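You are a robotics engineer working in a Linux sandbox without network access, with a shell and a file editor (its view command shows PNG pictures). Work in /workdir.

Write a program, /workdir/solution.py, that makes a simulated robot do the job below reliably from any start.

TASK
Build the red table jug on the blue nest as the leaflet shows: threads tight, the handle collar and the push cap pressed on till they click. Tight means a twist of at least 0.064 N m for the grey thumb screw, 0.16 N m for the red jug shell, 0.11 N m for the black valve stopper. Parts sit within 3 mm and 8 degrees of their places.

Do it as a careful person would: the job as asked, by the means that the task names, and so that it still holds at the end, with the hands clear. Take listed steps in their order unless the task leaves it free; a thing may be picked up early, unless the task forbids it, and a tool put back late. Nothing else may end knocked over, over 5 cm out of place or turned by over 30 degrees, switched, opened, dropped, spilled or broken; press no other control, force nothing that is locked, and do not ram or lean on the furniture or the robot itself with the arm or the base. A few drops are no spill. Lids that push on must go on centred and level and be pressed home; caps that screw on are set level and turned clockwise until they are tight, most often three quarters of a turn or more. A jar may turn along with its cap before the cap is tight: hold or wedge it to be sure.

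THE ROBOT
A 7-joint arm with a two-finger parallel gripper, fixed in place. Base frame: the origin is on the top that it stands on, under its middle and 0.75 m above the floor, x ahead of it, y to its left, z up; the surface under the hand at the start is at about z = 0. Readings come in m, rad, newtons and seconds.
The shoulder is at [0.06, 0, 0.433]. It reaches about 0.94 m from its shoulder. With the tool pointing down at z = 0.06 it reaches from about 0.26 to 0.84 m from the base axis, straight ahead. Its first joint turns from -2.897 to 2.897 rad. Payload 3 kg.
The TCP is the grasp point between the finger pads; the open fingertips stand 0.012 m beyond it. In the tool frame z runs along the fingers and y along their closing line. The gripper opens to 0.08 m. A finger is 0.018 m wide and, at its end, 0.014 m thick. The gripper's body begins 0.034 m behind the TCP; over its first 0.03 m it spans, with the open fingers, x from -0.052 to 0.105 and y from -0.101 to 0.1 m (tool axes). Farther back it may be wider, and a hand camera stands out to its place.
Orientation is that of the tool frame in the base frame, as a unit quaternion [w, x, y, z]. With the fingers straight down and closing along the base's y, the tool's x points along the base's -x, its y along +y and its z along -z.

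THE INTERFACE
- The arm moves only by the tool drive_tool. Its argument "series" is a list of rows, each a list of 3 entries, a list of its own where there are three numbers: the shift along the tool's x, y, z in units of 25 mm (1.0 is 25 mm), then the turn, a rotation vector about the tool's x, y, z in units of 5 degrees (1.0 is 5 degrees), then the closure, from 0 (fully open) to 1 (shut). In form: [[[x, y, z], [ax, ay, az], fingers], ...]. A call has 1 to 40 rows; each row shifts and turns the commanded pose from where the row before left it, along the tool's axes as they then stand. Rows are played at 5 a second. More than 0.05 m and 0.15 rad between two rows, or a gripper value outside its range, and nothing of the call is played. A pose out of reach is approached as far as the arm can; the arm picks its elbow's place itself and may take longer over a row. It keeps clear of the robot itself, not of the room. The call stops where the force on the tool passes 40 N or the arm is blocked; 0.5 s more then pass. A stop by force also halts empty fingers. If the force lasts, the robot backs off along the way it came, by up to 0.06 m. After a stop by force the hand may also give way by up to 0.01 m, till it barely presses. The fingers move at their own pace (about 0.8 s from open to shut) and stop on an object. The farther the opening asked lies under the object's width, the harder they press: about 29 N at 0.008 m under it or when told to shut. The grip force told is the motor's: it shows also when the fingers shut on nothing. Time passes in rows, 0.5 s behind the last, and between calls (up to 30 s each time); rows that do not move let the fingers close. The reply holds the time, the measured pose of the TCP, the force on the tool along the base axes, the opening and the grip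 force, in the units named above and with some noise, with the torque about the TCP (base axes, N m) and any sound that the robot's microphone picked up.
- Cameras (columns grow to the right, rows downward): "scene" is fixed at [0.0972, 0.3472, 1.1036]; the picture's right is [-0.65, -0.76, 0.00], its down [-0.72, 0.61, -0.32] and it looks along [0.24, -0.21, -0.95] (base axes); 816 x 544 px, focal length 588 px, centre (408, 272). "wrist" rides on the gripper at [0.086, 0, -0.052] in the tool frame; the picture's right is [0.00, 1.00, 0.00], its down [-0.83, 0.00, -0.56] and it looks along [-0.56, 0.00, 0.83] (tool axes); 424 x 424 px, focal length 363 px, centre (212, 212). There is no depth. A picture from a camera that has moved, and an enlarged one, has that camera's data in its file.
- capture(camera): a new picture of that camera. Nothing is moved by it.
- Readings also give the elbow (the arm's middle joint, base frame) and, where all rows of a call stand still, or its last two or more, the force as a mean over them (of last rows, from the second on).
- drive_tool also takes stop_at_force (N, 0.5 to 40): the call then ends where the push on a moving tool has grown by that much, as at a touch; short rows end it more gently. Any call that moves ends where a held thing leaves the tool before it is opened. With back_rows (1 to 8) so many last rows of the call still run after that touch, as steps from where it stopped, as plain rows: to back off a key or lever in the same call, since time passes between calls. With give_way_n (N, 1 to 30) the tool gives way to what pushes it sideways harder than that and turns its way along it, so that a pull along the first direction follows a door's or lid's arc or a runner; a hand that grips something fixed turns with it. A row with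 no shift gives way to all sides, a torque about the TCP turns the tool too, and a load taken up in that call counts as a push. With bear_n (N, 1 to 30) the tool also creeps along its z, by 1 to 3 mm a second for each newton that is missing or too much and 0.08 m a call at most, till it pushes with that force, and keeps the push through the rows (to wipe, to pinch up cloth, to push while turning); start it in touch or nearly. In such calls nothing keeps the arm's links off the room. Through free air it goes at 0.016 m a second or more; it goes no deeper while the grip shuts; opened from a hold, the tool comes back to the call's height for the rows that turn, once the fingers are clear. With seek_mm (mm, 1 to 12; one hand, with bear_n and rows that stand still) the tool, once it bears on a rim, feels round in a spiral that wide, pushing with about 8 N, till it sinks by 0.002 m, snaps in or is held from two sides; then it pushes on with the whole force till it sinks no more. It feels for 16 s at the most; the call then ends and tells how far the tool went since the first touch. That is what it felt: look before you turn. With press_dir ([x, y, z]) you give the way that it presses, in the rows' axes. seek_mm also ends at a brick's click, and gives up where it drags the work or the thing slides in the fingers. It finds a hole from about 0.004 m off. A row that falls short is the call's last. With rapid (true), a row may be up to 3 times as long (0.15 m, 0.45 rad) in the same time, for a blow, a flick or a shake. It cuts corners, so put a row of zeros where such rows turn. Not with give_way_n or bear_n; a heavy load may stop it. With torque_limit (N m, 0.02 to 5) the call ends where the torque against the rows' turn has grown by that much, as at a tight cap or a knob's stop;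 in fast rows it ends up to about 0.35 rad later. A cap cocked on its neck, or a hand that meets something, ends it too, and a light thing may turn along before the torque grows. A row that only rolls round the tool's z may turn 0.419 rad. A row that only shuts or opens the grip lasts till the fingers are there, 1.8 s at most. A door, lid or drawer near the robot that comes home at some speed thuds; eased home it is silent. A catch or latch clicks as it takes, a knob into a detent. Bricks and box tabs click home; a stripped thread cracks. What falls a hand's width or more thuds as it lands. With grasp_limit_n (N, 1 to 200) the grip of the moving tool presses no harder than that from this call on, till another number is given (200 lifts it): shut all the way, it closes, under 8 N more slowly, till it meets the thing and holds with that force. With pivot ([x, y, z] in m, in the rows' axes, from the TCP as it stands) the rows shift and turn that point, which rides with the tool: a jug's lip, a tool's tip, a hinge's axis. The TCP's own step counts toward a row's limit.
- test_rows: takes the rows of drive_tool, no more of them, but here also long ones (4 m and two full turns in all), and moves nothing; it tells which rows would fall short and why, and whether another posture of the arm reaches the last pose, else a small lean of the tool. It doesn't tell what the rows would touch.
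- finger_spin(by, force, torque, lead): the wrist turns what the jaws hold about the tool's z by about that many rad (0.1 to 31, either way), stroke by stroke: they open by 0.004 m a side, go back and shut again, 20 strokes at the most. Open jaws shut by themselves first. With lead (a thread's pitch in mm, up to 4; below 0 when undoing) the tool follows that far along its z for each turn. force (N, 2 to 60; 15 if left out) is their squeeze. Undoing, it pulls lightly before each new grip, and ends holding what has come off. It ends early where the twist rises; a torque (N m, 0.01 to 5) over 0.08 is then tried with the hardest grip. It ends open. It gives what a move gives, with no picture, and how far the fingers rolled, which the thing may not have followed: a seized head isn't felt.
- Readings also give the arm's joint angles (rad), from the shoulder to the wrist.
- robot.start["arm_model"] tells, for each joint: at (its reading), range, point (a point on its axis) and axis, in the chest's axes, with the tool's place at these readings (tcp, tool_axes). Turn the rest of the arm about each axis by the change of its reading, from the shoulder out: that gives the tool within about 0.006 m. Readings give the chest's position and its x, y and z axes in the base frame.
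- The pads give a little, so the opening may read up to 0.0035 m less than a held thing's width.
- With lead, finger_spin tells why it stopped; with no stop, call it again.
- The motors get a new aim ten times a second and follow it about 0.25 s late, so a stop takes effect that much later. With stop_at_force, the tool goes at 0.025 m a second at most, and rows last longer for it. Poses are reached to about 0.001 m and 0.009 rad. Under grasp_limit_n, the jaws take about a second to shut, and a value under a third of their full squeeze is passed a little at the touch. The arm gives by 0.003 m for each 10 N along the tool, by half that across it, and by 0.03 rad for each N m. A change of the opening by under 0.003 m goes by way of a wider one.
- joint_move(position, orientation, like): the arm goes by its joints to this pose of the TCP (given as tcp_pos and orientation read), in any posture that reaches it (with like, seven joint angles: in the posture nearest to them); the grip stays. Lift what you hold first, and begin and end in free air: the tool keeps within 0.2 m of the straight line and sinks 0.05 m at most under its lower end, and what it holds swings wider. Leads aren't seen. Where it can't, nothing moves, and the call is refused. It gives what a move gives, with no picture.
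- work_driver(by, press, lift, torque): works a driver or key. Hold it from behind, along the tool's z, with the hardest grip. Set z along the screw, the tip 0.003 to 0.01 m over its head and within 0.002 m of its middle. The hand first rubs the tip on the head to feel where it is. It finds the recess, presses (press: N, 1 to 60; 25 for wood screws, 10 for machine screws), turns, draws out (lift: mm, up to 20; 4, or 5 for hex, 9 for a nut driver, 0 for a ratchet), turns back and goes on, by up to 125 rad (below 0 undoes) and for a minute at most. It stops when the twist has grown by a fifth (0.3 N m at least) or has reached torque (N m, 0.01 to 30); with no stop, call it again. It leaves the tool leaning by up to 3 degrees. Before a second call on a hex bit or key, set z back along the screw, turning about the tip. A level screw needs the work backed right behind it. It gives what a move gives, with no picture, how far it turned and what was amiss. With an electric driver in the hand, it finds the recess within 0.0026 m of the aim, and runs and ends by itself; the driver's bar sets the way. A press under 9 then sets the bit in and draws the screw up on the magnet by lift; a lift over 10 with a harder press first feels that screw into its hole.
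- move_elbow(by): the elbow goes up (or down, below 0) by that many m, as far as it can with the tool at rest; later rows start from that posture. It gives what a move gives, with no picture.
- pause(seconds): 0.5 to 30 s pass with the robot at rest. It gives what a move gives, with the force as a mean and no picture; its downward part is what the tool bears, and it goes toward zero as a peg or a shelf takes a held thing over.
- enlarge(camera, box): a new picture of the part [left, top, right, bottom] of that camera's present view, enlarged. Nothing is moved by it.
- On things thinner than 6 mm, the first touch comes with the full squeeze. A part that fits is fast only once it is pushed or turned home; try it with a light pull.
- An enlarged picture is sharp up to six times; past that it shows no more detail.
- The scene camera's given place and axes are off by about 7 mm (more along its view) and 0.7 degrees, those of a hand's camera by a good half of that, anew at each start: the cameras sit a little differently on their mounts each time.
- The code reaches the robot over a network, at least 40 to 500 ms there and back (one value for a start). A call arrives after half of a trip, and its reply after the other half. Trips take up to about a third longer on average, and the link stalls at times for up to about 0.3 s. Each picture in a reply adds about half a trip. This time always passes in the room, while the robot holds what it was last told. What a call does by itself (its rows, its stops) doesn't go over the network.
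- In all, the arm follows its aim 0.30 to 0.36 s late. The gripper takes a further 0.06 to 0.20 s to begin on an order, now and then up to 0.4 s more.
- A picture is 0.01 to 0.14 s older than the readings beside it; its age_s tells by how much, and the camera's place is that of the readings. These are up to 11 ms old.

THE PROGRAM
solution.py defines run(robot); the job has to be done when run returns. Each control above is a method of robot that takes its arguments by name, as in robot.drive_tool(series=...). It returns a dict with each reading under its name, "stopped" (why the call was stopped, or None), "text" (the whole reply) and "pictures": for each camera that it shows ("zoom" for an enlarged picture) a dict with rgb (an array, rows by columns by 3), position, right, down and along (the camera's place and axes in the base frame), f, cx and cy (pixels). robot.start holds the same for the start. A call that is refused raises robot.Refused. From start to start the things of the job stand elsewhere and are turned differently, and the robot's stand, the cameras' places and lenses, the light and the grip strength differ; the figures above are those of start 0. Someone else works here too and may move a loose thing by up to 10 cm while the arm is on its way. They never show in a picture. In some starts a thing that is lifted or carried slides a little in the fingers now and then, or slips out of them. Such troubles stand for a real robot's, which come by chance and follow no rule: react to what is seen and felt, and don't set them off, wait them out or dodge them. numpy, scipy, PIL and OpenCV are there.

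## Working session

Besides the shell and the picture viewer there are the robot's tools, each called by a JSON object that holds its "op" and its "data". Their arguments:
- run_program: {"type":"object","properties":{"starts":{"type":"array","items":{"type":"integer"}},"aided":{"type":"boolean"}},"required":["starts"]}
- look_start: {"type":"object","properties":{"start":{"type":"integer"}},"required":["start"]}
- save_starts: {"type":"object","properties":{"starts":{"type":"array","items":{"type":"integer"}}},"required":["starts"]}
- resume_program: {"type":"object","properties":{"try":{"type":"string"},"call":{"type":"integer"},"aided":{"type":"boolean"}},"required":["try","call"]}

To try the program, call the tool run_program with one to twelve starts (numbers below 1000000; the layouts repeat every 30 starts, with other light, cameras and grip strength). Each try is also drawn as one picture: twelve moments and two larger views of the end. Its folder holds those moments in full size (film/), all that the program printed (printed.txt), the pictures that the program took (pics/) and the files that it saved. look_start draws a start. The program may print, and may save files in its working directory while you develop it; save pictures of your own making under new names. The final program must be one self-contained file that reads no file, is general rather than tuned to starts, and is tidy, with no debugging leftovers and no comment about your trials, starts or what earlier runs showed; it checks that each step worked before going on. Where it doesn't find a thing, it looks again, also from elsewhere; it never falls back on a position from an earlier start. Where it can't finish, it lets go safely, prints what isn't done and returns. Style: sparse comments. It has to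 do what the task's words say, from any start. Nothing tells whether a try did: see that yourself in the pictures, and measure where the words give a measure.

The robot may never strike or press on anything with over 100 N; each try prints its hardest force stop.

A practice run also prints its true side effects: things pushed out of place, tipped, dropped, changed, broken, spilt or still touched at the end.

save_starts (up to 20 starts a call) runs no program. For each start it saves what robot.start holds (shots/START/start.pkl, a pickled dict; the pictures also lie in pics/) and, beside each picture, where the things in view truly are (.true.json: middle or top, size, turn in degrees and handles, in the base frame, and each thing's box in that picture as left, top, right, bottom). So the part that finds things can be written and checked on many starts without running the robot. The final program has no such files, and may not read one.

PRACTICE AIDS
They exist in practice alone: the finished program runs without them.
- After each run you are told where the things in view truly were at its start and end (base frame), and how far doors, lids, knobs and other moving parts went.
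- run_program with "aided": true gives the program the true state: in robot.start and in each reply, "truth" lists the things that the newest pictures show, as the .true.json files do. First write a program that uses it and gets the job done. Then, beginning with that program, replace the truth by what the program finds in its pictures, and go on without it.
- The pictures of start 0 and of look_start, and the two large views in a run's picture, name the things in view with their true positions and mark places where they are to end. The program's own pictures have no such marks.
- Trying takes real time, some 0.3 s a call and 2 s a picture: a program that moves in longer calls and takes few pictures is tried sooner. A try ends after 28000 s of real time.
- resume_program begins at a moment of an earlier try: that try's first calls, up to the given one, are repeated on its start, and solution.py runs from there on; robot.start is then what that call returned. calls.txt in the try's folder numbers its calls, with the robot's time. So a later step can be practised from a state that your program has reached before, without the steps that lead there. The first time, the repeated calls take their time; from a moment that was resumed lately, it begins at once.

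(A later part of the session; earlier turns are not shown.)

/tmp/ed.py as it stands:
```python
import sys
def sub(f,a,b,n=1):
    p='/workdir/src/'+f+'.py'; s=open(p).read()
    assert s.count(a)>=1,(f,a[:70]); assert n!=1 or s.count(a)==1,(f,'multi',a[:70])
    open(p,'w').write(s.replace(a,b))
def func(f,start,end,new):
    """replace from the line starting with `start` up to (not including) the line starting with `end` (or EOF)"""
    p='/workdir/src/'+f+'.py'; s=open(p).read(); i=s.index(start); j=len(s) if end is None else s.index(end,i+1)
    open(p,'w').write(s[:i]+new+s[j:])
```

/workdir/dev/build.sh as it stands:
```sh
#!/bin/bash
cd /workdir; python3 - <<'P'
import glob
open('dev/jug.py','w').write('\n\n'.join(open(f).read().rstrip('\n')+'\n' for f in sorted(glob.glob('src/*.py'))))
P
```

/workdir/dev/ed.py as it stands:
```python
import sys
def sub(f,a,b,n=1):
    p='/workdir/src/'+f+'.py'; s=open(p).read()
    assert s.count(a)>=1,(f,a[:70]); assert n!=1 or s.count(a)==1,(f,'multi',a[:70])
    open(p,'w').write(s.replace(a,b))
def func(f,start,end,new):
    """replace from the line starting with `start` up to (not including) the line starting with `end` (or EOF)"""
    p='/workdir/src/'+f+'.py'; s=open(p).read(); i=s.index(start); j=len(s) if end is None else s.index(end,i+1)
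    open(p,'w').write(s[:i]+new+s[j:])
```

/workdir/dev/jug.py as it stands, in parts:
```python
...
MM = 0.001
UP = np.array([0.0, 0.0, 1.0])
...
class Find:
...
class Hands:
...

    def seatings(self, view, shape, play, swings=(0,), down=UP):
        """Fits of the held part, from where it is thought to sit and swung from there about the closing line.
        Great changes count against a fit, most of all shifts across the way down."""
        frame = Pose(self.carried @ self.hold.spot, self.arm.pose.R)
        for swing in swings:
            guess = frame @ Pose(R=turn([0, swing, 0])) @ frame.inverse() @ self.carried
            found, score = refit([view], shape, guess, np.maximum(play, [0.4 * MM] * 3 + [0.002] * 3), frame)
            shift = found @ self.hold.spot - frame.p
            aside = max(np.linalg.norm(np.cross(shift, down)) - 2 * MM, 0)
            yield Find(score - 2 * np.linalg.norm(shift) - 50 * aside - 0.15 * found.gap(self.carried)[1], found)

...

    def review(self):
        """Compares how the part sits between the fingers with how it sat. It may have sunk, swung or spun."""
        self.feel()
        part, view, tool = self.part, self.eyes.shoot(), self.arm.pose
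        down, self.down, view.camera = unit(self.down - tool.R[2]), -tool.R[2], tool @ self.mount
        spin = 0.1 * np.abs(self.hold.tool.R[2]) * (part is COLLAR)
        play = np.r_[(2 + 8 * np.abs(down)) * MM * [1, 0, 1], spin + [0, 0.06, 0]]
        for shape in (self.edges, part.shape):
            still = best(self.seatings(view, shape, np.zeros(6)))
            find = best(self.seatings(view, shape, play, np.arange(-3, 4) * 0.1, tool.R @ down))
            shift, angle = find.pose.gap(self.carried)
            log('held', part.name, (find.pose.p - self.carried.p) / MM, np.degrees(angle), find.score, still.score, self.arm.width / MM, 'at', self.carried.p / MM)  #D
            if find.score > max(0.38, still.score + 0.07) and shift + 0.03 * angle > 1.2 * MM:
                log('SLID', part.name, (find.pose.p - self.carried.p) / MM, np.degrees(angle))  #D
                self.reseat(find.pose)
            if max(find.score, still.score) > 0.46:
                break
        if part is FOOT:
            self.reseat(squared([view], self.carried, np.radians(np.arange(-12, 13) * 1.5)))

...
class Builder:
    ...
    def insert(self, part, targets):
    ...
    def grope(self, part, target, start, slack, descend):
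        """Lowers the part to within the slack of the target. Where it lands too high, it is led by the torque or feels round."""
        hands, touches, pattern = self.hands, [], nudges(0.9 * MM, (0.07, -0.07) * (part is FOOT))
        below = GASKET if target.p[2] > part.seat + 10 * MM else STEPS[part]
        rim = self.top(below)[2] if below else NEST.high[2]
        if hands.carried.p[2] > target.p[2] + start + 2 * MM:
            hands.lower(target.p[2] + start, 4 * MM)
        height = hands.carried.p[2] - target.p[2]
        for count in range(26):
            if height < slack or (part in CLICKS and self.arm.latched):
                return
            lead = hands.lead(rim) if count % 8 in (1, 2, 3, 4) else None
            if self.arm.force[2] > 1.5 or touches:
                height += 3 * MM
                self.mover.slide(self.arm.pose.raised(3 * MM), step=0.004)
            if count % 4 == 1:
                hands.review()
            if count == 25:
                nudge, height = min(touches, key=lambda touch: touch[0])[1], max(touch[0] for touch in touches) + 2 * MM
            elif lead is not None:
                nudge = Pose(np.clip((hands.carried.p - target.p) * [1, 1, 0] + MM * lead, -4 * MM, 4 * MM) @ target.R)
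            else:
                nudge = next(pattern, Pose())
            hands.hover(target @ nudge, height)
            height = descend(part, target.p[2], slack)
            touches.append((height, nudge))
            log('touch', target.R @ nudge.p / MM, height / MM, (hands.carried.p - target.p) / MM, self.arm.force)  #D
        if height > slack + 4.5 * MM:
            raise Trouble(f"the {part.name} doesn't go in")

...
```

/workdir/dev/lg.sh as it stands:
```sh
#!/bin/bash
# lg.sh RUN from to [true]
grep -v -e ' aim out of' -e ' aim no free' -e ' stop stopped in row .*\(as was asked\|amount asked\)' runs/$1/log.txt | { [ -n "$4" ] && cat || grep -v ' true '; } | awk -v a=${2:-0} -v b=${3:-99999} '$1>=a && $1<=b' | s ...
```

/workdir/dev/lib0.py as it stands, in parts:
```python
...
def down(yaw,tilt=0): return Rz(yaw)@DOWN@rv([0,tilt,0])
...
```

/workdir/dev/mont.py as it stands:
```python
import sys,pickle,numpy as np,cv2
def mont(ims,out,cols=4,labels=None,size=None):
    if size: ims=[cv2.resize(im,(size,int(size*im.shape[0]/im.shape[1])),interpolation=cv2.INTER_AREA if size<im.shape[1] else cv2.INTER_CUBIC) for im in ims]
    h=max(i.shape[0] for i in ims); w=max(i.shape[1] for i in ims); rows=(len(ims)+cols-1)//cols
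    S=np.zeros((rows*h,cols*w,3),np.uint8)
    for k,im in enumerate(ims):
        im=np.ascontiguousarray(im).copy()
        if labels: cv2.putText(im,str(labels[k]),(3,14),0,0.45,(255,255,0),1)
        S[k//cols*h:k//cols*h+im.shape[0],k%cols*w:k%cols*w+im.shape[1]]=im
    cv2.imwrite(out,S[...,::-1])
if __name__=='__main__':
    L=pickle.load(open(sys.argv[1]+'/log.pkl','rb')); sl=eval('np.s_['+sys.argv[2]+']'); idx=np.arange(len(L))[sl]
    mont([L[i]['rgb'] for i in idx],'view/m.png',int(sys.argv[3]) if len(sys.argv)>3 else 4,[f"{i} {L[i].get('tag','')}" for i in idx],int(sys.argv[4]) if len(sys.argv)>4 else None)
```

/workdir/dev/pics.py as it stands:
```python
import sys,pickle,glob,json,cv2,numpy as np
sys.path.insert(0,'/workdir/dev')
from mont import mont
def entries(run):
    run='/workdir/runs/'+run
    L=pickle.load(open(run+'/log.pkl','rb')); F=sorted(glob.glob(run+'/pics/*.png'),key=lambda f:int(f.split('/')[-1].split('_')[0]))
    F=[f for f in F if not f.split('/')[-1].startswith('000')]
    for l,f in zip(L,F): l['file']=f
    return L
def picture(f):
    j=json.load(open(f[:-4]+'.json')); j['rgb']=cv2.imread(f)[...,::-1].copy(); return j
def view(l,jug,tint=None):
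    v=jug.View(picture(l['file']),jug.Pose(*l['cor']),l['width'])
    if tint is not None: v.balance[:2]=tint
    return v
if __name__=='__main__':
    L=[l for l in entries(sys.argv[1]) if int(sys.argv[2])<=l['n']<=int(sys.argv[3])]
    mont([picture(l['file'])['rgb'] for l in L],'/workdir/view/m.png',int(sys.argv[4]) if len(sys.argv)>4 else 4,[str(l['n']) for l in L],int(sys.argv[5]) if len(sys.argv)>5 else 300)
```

```bash
cd /workdir; W=170 dev/lg.sh 035_start191 0 9999 true | grep -v "^[0-9]* #[0-9]* bear" | head -70
```

```text
1256 #1 ===== valve pin
1256 #1 move valve pin insert slant 0.00 0.00 spot [0. 0. 26.5] 6.00 0.00
1262 #5 true [76. -419. 7.] -110.00 90 [0. 14.] tcp [61.9 -414.1 86.1]
1262 #5 sight valve pin [1.1 -3.2 0. ] [60.64 -417.27 0. ] 0.06 0.00
1262 #5 TROUBLE Gone the valve pin has moved
1281 #19 hunt valve pin 1.43 [78.8 -420.65 0. ]
1296 #31 examine valve pin 1.28 [-1. 0. -0.] 0.55
1296 #31 accept valve pin 1.28 [61.65 -414.39 7.54] [-1. 0. -0.]
1296 #31 move valve pin park slant 0.10 0.09 spot [0. 0. 15.3] 6.00 0.00
1306 #35 true [76. -419. 7.] -110.00 90 [0. 14.] tcp [78.5 -424.2 66.6]
1306 #35 sight valve pin [0.07 0.03 0.54] [61.73 -414.36 8.08] 0.54 0.00
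1308 #37 true [76. -419. 7.] -110.00 90 [0. 14.] tcp [77.4 -422. 38.2]
1308 #37 sight valve pin [-0.14 0.22 0.96] [61.51 -414.17 8.5 ] 0.56 0.00
1314 #44 true [74. -418. 9.] -141.00 87 [-1. 18.] tcp [76.1 -419.8 17.4]
1314 #44 grip valve pin [-0.54 -0.1 -0.01] 0.23 13.00 at [61.77 -413.96 8.5 ]
1316 #46 true [74. -419. 30.] -141.00 87 [21. 39.] tcp [76.1 -420.5 38.3]
1316 #46 held valve pin [0.29 -0.4 -0.5 ] 0.24 0.74 0.74 13.00 at [61.73 -414.65 29.46]
1322 #50 true [8. -454. 30.] -54.00 77 [19. 41.] tcp [9.2 -454. 38.4]
1322 #50 held valve pin [0.14 0.22 0.28] 1.50 0.53 0.53 13.00 at [4.38 -467.67 26.58]
1337 #61 true [7. -457. 6.] -54.00 80 [-4. 17.] tcp [9.3 -452.6 218.6]
1342 #64 true [7. -457. 6.] -54.00 80 [-4. 17.] tcp [-0.9 -452.8 219.7]
1345 #67 true [7. -457. 6.] -54.00 80 [-4. 17.] tcp [-1.2 -372.6 202. ]
1348 #70 true [7. -457. 6.] -54.00 80 [-4. 17.] tcp [18.6 -450.1 218.4]
1348 #70 accept valve pin 1.33 [-4.72 -466.97 4.5 ] [-0.99 0. 0.16]
1348 #70 move valve pin insert slant 0.04 1.37 spot [0. 0. 26.5] 6.00 0.00
1358 #74 true [7. -457. 6.] -54.00 80 [-4. 17.] tcp [20.6 -445.7 67. ]
1358 #74 sight valve pin [-0.04 0.17 0.49] [-4.76 -466.8 5. ] 0.54 0.00
1360 #76 true [7. -457. 6.] -54.00 80 [-4. 17.] tcp [18.8 -446.6 40.8]
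1360 #76 sight valve pin [0.01 0.12 0.38] [-4.72 -466.85 4.88] 0.54 0.00
1367 #83 true [6. -457. 6.] -53.00 80 [-4. 17.] tcp [19.1 -446.7 18.5]
1367 #83 grip valve pin [0.27 -0.33 0.01] 0.57 12.70 at [-5.03 -466.44 4.88]
1368 #85 true [6. -459. 29.] -53.00 80 [18. 39.] tcp [18.4 -448.2 40.7]
1368 #85 held valve pin [-0.25 -0.18 0.37] 0.54 0.82 0.82 12.70 at [-5.72 -467.94 27.09]
1376 #90 true [371. -154. 244.] 51.00 1 [229. 259.] tcp [378.8 -158.8 261.9]
1376 #90 held valve pin [-0.03 -0.12 0.35] 2.95 0.42 0.36 12.70 at [372.03 -154.75 228.64]
1376 #90 held valve pin [-4.63 3.34 3.55] 3.02 0.45 0.35 12.70 at [372.03 -154.75 228.64]
1376 #90 SLID valve pin [-4.63 3.34 3.55] 3.02
1387 #96 touch [0. 0. 0.] 9.85 [-0.57 -1.4 9.85] [-0.75 1.22 3.79]
1390 #99 lead [2.28 -0.48 -0. ] [-0.59 0.77 4.17]
1391 #101 true [373. -159. 211.] 51.00 2 [196. 227.] tcp [380.9 -163.4 229.5]
1391 #101 held valve pin [1.35 -1.09 -0.21] 3.43 0.36 0.29 12.70 at [370.49 -157.35 199.09]
1391 #101 held valve pin [0.46 -0.08 0.12] 1.38 0.40 0.37 12.70 at [370.49 -157.35 199.09]
1403 #109 touch [-0.78 0.45 0. ] -6.89 [-0.83 -0.05 -6.89] [0.12 -0.06 1.92]
1410 #114 true [374. -157. 191.] 50.00 0 [176. 206.] tcp [386. -165.4 334.5]
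1414 #117 true [374. -157. 191.] 50.00 0 [176. 206.] tcp [376.1 -148.3 282.7]
1414 #117 inspect valve pin [376.8 -155.4 177.73] top [374.72 -158.1 208.14] 6.39 149.63 [0.60]
1418 #120 true [374. -157. 191.] 50.00 0 [176. 206.] tcp [350.8 -154.2 334.8]
1422 #123 true [374. -157. 191.] 50.00 0 [176. 206.] tcp [371.2 -174. 335.5]
1422 #123 inspect valve pin [375.37 -157.37 178.03] top [374.63 -157.93 208.62] 1.74 149.66 [0.58]
1422 #123 make room tall False
1422 #123 make room clutter False
1422 #123 Traceback (most recent call last):
```

```bash
cd /workdir; python3 dev/pics.py 035_start191 83 101 4 400; cat dev/held.py
```

```text
"""Replays the in-hand tracking on logged pictures against the truth."""
import sys,re,types; sys.path.insert(0,'/workdir/dev')
from rv import *
from pics import view
BY={p.name:p for p in STEPS}
def nums(s): return np.array([float(x) for x in re.findall(r'-?\d+\.?\d*',s)])
def cases(run):
    E={l['n']:l for l in entries(run)}; d='/workdir/runs/'+run; D=pickle.load(open(glob.glob(d+'/dump_room*')[0],'rb')); out=[]; cur=None; free=False; collar=D['things'].get('T:handle collar',(0,Pose()))[1]
    for l in open(d+'/log.txt'):
        w=l.split()
        if len(w)<4 or not w[1].startswith('#'): continue
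        n=int(w[1][1:])
        if w[2]=='cal': bias=nums(l.split('[')[-1])*MM
        if w[2]=='move': spot=nums(l.split('spot')[1])[:3]*MM; cur=None
        if w[2]=='inspect' and 'collar' in l and len(nums(l.split('[')[2]))>4:
            v=l.split('['); f,t=nums(v[1])[:3],nums(v[2]); collar=Pose(f*MM,turn(np.cross(UP,unit(t[:3]-f)))@yawed(np.radians(t[4])))
        if w[2]=='accept' and 'collar' in l and 'None' not in l and collar is not None and n>100:
            v=l.split('['); row=unit(nums(v[2])[:3]); collar=Pose(nums(v[1])[:3]*MM,turn(unit(np.cross(row,UP))*np.arccos(row[2]))); free=True
        if w[2] in('grip','held'):
            part=[p for k,p in BY.items() if ' '+k+' ' in l][0]; e=E[n]; q=e['quat']
            arm=Pose(np.array(e['tcp'])-bias,Rotation.from_quat([*q[1:],q[0]]).as_matrix()); t=[t for t in e['truth'] or () if t['name'].endswith(part.name)]
            if w[2]=='grip':
                at=nums(l.split(' at ')[1])*MM; cur=None
                if part is COLLAR and free and t:
                    a=min(np.arange(0,TAU,.005),key=lambda a:np.linalg.norm((at+yawed(a)@collar.R@[-.018,0,-.019]-t[0]['centre'])[:2])); free=False
                    collar=refit([view(e,jug,D['tint'])],part.shape,Pose(at,yawed(a)@collar.R),[MM,MM,MM,.03,.03,.08])[0]
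                if part is COLLAR: R=collar.R if np.linalg.norm(collar.p-at)<.003 else None
                else: R=yawed(np.radians(t[0]['yaw'])) if t and t[0]['tilt']<3 and abs(at[2])<.001 else None
                if R is not None: cur=dict(run=run,part=part,pose=Pose(at,R),spot=spot,steps=[],tint=D['tint']); out.append(cur)
            if cur is not None and not(cur['steps'] and cur['steps'][-1][0]['n']==n): cur['steps'].append((e,arm,t[0] if t else None))
    return out
def replay(c,say=False):
    h=Hands.__new__(Hands); h.arm=types.SimpleNamespace(); h.mover=types.SimpleNamespace(); h.eyes=types.SimpleNamespace(); part=h.part=c['part']; errs=[]
    jug.LOG[0]=(lambda *a:print('    ',*[np.round(x,2) if not isinstance(x,str) else x for x in a])) if say else (lambda *a:None)
    for i,(e,arm,t) in enumerate(c['steps']):
        h.arm.pose,h.arm.width=arm,e['width']; v=view(e,jug,c['tint']); h.eyes.shoot=lambda:v
        if i==0:
            h.hold=Hold(c['pose'].inverse()@arm,c['spot'],e['width']); h.take_note()
        else: h.feel=lambda:None; h.review()
        if t:
            p=h.carried; mid=p@part.shape.middle; dy=wrap(heading(p.R[:,0])-np.radians(t['yaw']),TAU/4) if part is FOOT else 0
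            if i<=1: off=p.R.T@(np.array(t['centre'])-mid)*(part is COLLAR)
            err=np.r_[(mid+p.R@off-t['centre'])/MM,np.degrees(p.tilt)-t['tilt'],np.degrees(dy)]; errs.append(err)
            if say: print(e['n'],err,'tilt',t['tilt'])
    return np.array(errs)
if __name__=='__main__':
    if len(sys.argv)>2 and sys.argv[1]!='all':
        for c in cases(sys.argv[1]):
            if c['part'].name.endswith(sys.argv[2]): replay(c,True)
    else:
        tot=bad=0
        for run in [r for r in RUNS if r[:3] in('027','031')][int(sys.argv[2])::2]:
            for c in cases(run):
                E=replay(c)
                if not len(E): continue
                b=(np.linalg.norm(E[:,:3],axis=1)>2.6)|(np.abs(E[:,3:]).max(1)>3.5); tot+=len(E); bad+=np.array([b.sum(),np.minimum(np.linalg.norm(E[:,:3],axis=1),8).sum(),np.minimum(np.abs(E[:,3]),10).sum()])
                if (np.linalg.norm(E[:,:3],axis=1)>3.3).any() or np.abs(E[:,3:]).max()>3.5: print(run,c['part'].name,c['steps'][0][0]['n'],f'{b.sum()}/{len(E)}',E[b][0],flush=True)
        print(bad,'of',tot)
```

View /workdir/view/m.png

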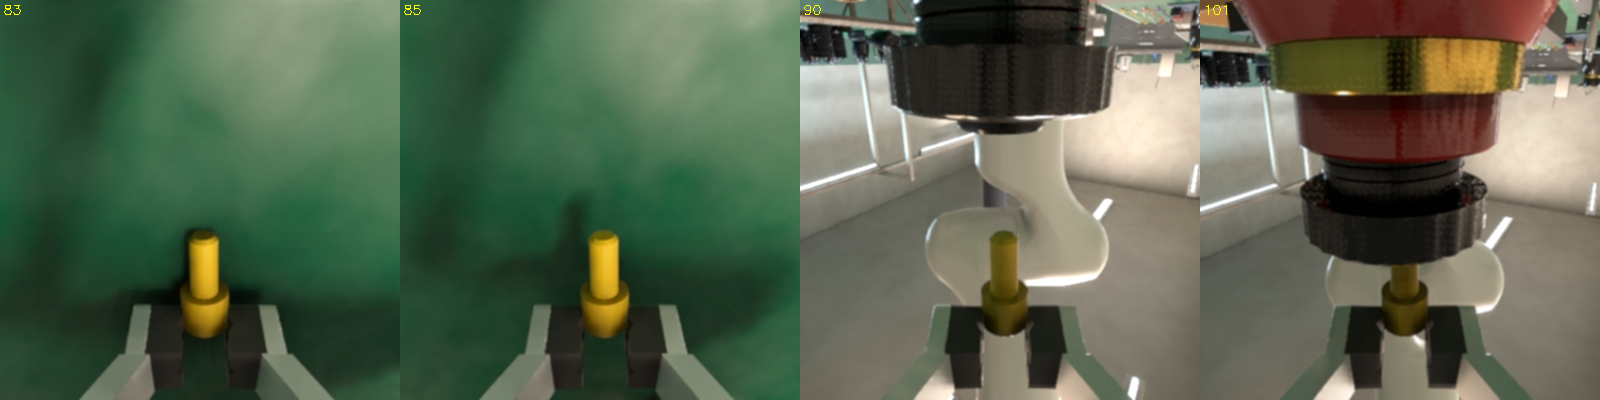

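```bash
cd /workdir; export OMP_NUM_THREADS=1; sed -i "s/in('027','031')/in('027','031','033')/" dev/held.py; sed -i 's/^import sys,re,types; sys.path.insert(0,.\/workdir\/dev.)/import sys,re,types,os; sys.path.insert(0,"\/workdir\/dev")/' dev/held.py; (python3 dev/held.py all 0 > /tmp/h0.txt 2>&1 &); time python3 dev/held.py all 1 > /tmp/h1.txt 2>&1; sleep 15; cat /tmp/h0.txt /tmp/h1.txt | cut -c1-140
```

```text
031_start156 handle collar 626 1/3 [ 3.23 -0.98  0.03  2.34  0.  ]
031_start169 handle collar 601 6/9 [ 1.51  0.35 -0.06 -3.62  0.  ]
033_start191 jug foot 106 3/4 [ 1.18 -0.18  0.25  0.13  5.99]
033_start191 handle collar 677 1/3 [ 0.    0.    0.   -4.57  0.  ]
[ 21.   747.16 252.5 ] of 649
027_start125 tea strainer 655 3/3 [-1.38  3.28  0.18 -0.93  0.  ]
027_start137 jug foot 110 1/3 [ 0.47 -0.86  1.31  0.07 -4.47]
031_start151 handle collar 1207 3/4 [ 0.    0.    0.   -5.77  0.  ]
031_start165 valve pin 811 1/10 [ 1.53  1.41 -0.58  6.89  0.  ]
031_start172 handle collar 672 2/4 [ 1.17  1.99 10.86  2.51  0.  ]
033_start189 trim ring 558 1/4 [ 0.71  2.3  -2.87 -3.17  0.  ]
033_start199 trim ring 573 1/4 [ 3.09  1.52 -7.06 -8.99  0.  ]
033_start201 trim ring 473 3/4 [ 2.59 -1.41 -0.1   0.    0.  ]
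[ 21.   750.41 293.66] of 633
real	2m55.134s
user	2m45.796s
sys	0m7.338s
```

```bash
cd /workdir; export OMP_NUM_THREADS=1; python3 dev/held.py 033_start191 foot; W=160 dev/lg.sh 033_start191 165 240 true | grep -v bear | head -30; python3 dev/held.py 033_start199 ring;  W=160 dev/lg.sh 033_start199 985 1055 true | grep -v bear | head -24
```

```text
     grip jug foot [ 0.42 -0.18 -0.24] 0.5 30.1 at [ 482.48 -123.4    -0.  ]
106 [ 1.68 -0.28  0.05  0.13 -0.01] tilt 0
     held jug foot [-0.01 -0.02 -0.  ] 0.03 0.79 0.79 30.1 at [ 483.21 -124.16   21.95]
108 [ 1.18 -0.18  0.25  0.13  5.99] tilt 0
     held jug foot [-0.04 -0.03  0.01] 0.03 0.6 0.6 30.1 at [ 370.64 -157.35   34.26]
112 [ 1.57 -0.34  0.56  0.27  5.85] tilt 0
     held jug foot [-0.55 -0.14  0.07] 1.97 0.5 0.4 30.3 at [ 370.02 -153.46   16.95]
     SLID jug foot [-0.55 -0.14  0.07] 1.97
127 [ 0.91 -0.54 -0.69 -0.09  4.31] tilt 2
165 #99 true [482. -124. 13.] 100.00 0 [0. 26.] tcp [484.1 -123.9 45.7]
165 #99 sight jug foot [0.52 0.16 -0. ] [482.95 -124.15 -0. ] 0.46 0.00
173 #106 true [481. -123. 13.] 100.00 0 [0. 26.] tcp [481.3 -123.2 25.4]
173 #106 grip jug foot [0.42 -0.17 -0.3 ] 0.51 30.10 at [482.48 -123.4 -0. ]
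174 #108 true [482. -124. 35.] 100.00 0 [22. 48.] tcp [481.8 -124.1 47.6]
174 #108 held jug foot [0.01 -0.01 -0.02] 0.02 0.80 0.80 30.10 at [483.21 -124.16 21.9 ]
179 #112 true [369. -157. 47.] 85.00 0 [34. 61.] tcp [369.1 -157.1 59.9]
179 #112 held jug foot [-0.01 -0.01 0.01] 0.01 0.60 0.60 30.10 at [370.64 -157.35 34.2 ]
192 #122 touch [0. 0. 0.] 3.30 [1.68 1.21 3.3 ] [1.11 -1.53 2.83]
195 #125 lead [4.14 -17.19 0. ] [1.4 -1.86 2.5 ]
196 #127 true [369. -153. 31.] 87.00 2 [15. 46.] tcp [368.6 -153.3 42.6]
196 #127 held jug foot [-0.7 -0.16 0.16] 2.02 0.52 0.37 30.30 at [370.02 -153.46 16.9 ]
196 #127 SLID jug foot [-0.7 -0.16 0.16] 2.02
205 #133 touch [-0.57 0.7 0. ] 3.67 [0.01 0.61 3.67] [2.26 -0.2 2.6 ]
208 #136 lead [22.54 -13.37 0. ] [2.67 -0.28 2.45]
216 #143 touch [-0.14 0.41 0. ] 0.37 [1.05 0.57 0.37] [1.02 -2.62 1.67]
222 #148 true [370. -155. 25.] 88.00 0 [12. 38.] tcp [379.4 -151.4 110.3]
226 #151 true [370. -155. 25.] 88.00 0 [12. 38.] tcp [366. -147.3 109.7]
226 #151 inspect jug foot [370.87 -155.33 11.49] top [370.92 -155.25 38.08] 0.19 178.89 [0.73]
226 #151 ===== thumb screw
226 #151 move thumb screw insert slant 0.00 0.00 spot [0. 0. 17.] 6.00 0.00
238 #156 true [624. -28. 13.] 42.00 0 [0. 25.] tcp [625.1 -28.2 72.6]
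238 #156 sight thumb screw [-0.13 0.08 -0. ] [624.75 -27.95 -0. ] 0.57 0.00
240 #158 true [624. -28. 13.] 42.00 0 [0. 25.] tcp [625. -27.8 47.3]
240 #158 sight thumb screw [-0.11 0.11 -0. ] [624.77 -27.91 -0. ] 0.52 0.00
     grip trim ring [-0.27  0.27  0.4 ] 0.58 57.6 at [ 243.59 -290.4    -0.  ]
573 [1.32 0.6  0.   0.04 0.  ] tilt 0
     held trim ring [0.   0.01 0.03] 0.03 0.75 0.75 57.6 at [ 243.42 -291.37   21.2 ]
575 [ 1.42  0.62 -0.2   0.13  0.  ] tilt 0
     held trim ring [-0.03 -0.02 -0.01] 0.2 0.62 0.62 57.6 at [ 371.02 -255.    187.  ]
579 [ 1.02  1.   -0.4   0.04  0.  ] tilt 0
     held trim ring [ 2.58 -0.61 -5.94] 6.08 0.41 0.29 57.4 at [ 370.   -252.47  161.3 ]
     SLID trim ring [ 2.58 -0.61 -5.94] 6.08
     held trim ring [ 0.04 -0.46  0.  ] 0.28 0.44 0.44 57.4 at [ 372.57 -252.47  155.36]
587 [ 3.09  1.52 -7.06 -8.99  0.  ] tilt 15
987 #565 true [243. -292. 5.] -81.00 0 [0. 9.] tcp [242.1 -293.7 61. ]
987 #565 sight trim ring [0.89 0.9 0. ] [243.52 -291.25 0. ] 0.62 0.00
990 #567 true [243. -292. 5.] -81.00 0 [0. 9.] tcp [242.7 -290.7 36.1]
990 #567 sight trim ring [0.97 0.93 0. ] [243.59 -291.22 0. ] 0.60 0.00
999 #573 true [242. -291. 5.] -80.00 0 [0. 10.] tcp [243. -291.1 13.6]
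999 #573 grip trim ring [-0.25 0.3 0.38] 0.55 57.60 at [243.59 -290.4 -0. ]
1001 #575 true [242. -292. 26.] -80.00 0 [21. 30.] tcp [243.1 -292.1 34.4]
1001 #575 held trim ring [-0.04 0.01 0.05] 0.07 0.75 0.75 57.60 at [243.44 -291.37 21.17]
1008 #579 true [370. -256. 192.] -80.00 0 [187. 196.] tcp [370.7 -255.7 200.2]
1008 #579 held trim ring [-0.03 -0.02 -0.02] 0.17 0.63 0.62 57.60 at [371.04 -255. 186.97]
1016 #582 touch [0. 0. 0.] 11.38 [-0.52 0.3 11.38] [0.57 -1.67 3.78]
1020 #585 lead [-10.01 2.69 0. ] [0.27 -1.59 3.55]
1021 #587 true [369. -254. 167.] -77.00 15 [155. 180.] tcp [369.7 -253.2 174.5]
1021 #587 held trim ring [2.14 -0.61 -5.66] 5.72 0.41 0.26 57.40 at [370.02 -252.47 161.27]
1021 #587 SLID trim ring [2.14 -0.61 -5.66] 5.72
1021 #587 held trim ring [0.34 -0.43 -0.16] 0.56 0.44 0.42 57.40 at [372.15 -252.46 155.62]
1035 #594 touch [0.82 0.89 0. ] -5.11 [1.67 0.55 -5.11] [0.44 -1.4 2.57]
1041 #599 true [370. -254. 154.] -77.00 0 [149. 158.] tcp [380.6 -253.8 224.4]
1046 #602 true [370. -254. 154.] -77.00 0 [149. 158.] tcp [370.6 -245.4 224.2]
1046 #602 inspect trim ring [370.15 -253.22 147.18] top [370.02 -252.91 156.38] 2.12 -179.91 [0.75]
1046 #602 ===== tea strainer
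1046 #602 move tea strainer insert slant 0.00 0.00 spot [0. 0. 41.] 6.00 0.00
1055 #606 true [451. -378. 23.] 158.00 0 [0. 45.] tcp [449.2 -377.4 98.7]
1055 #606 sight tea strainer [0.53 -0.13 -0. ] [451.36 -377.43 -0. ] 0.55 0.00
```

```bash
cd /workdir; export OMP_NUM_THREADS=1; cat > /tmp/e9.py <<'E'
import sys; sys.path.insert(0,'/workdir/dev')
from ed import *
sub('j_hands','''    def seatings(self, view, shape, play, swings=(0,), down=UP):''','''    def seatings(self, view, shape, play, swings=(0,), way=-UP):''')
sub('j_hands','''most of all shifts across the way down."""''','''most of all shifts off the way that the part is urged."""''')
sub('j_hands','''            aside = max(np.linalg.norm(np.cross(shift, down)) - 2 * MM, 0)
            yield Find(score - 2 * np.linalg.norm(shift) - 50 * aside''','''            aside = max(np.linalg.norm(shift - way * max(shift @ way, 0)) - 2 * MM, 0)
            yield Find(score - 2 * np.linalg.norm(shift) - 80 * aside''')
sub('j_hands','''    def review(self):
        """Compares how the part sits between the fingers with how it sat. It may have sunk, swung or spun."""''','''    def review(self, pushed=False):
        """Compares how the part sits between the fingers with how it sat. It may have sunk or been pushed up, swung or spun."""''')
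sub('j_hands','''np.arange(-3, 4) * 0.1, tool.R @ down))''','''np.arange(-3, 4) * 0.1, UP if pushed else tool.R @ down))''')
sub('k_build','''                hands.review()
''','''                hands.review(pushed=True)
''')
E
python3 /tmp/e9.py; bash dev/build.sh; python3 - <<'E'
p='/workdir/dev/held.py'; s=open(p).read()
s=s.replace("        if w[2]=='cal':","        if w[2] in('touch','move'): pushed=w[2]=='touch'\n        if w[2]=='cal':")
s=s.replace("e=E[n]; q=","e=E[n]; e['pushed']=pushed; q=").replace("h.review()","h.review(e['pushed'])")
open(p,'w').write(s)
E
(python3 dev/held.py all 0 > /tmp/h0.txt 2>&1 &); time python3 dev/held.py all 1 > /tmp/h1.txt 2>&1; sleep 15; cat /tmp/h0.txt /tmp/h1.txt | cut -c1-140
```

```text
027_start127 jug shell 439 2/5 [ 0.29 -0.47  3.21  0.27  0.  ]
031_start156 handle collar 626 1/3 [ 3.23 -0.98  0.03  2.34  0.  ]
031_start169 handle collar 601 6/9 [ 1.51  0.35 -0.06 -3.62  0.  ]
033_start191 jug foot 106 3/4 [ 1.18 -0.18  0.25  0.13  5.99]
033_start191 handle collar 677 1/3 [ 0.    0.    0.   -4.57  0.  ]
[ 22.   750.46 252.69] of 649
027_start125 tea strainer 655 3/3 [-1.38  3.28  0.18 -0.93  0.  ]
027_start137 jug foot 110 1/3 [ 0.47 -0.86  1.31  0.07 -4.47]
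027_start137 tea strainer 734 1/4 [0.73 0.44 4.19 0.37 0.  ]
031_start151 handle collar 1207 3/4 [ 0.    0.    0.   -5.77  0.  ]
031_start165 valve pin 811 1/10 [ 1.53  1.41 -0.58  6.89  0.  ]
033_start189 trim ring 558 1/4 [ 0.71  2.3  -2.87 -3.17  0.  ]
033_start201 trim ring 473 3/4 [ 2.59 -1.41 -0.1   0.    0.  ]
[ 19.   734.2  282.23] of 633
real	2m45.440s
user	2m37.238s
sys	0m7.174s
```

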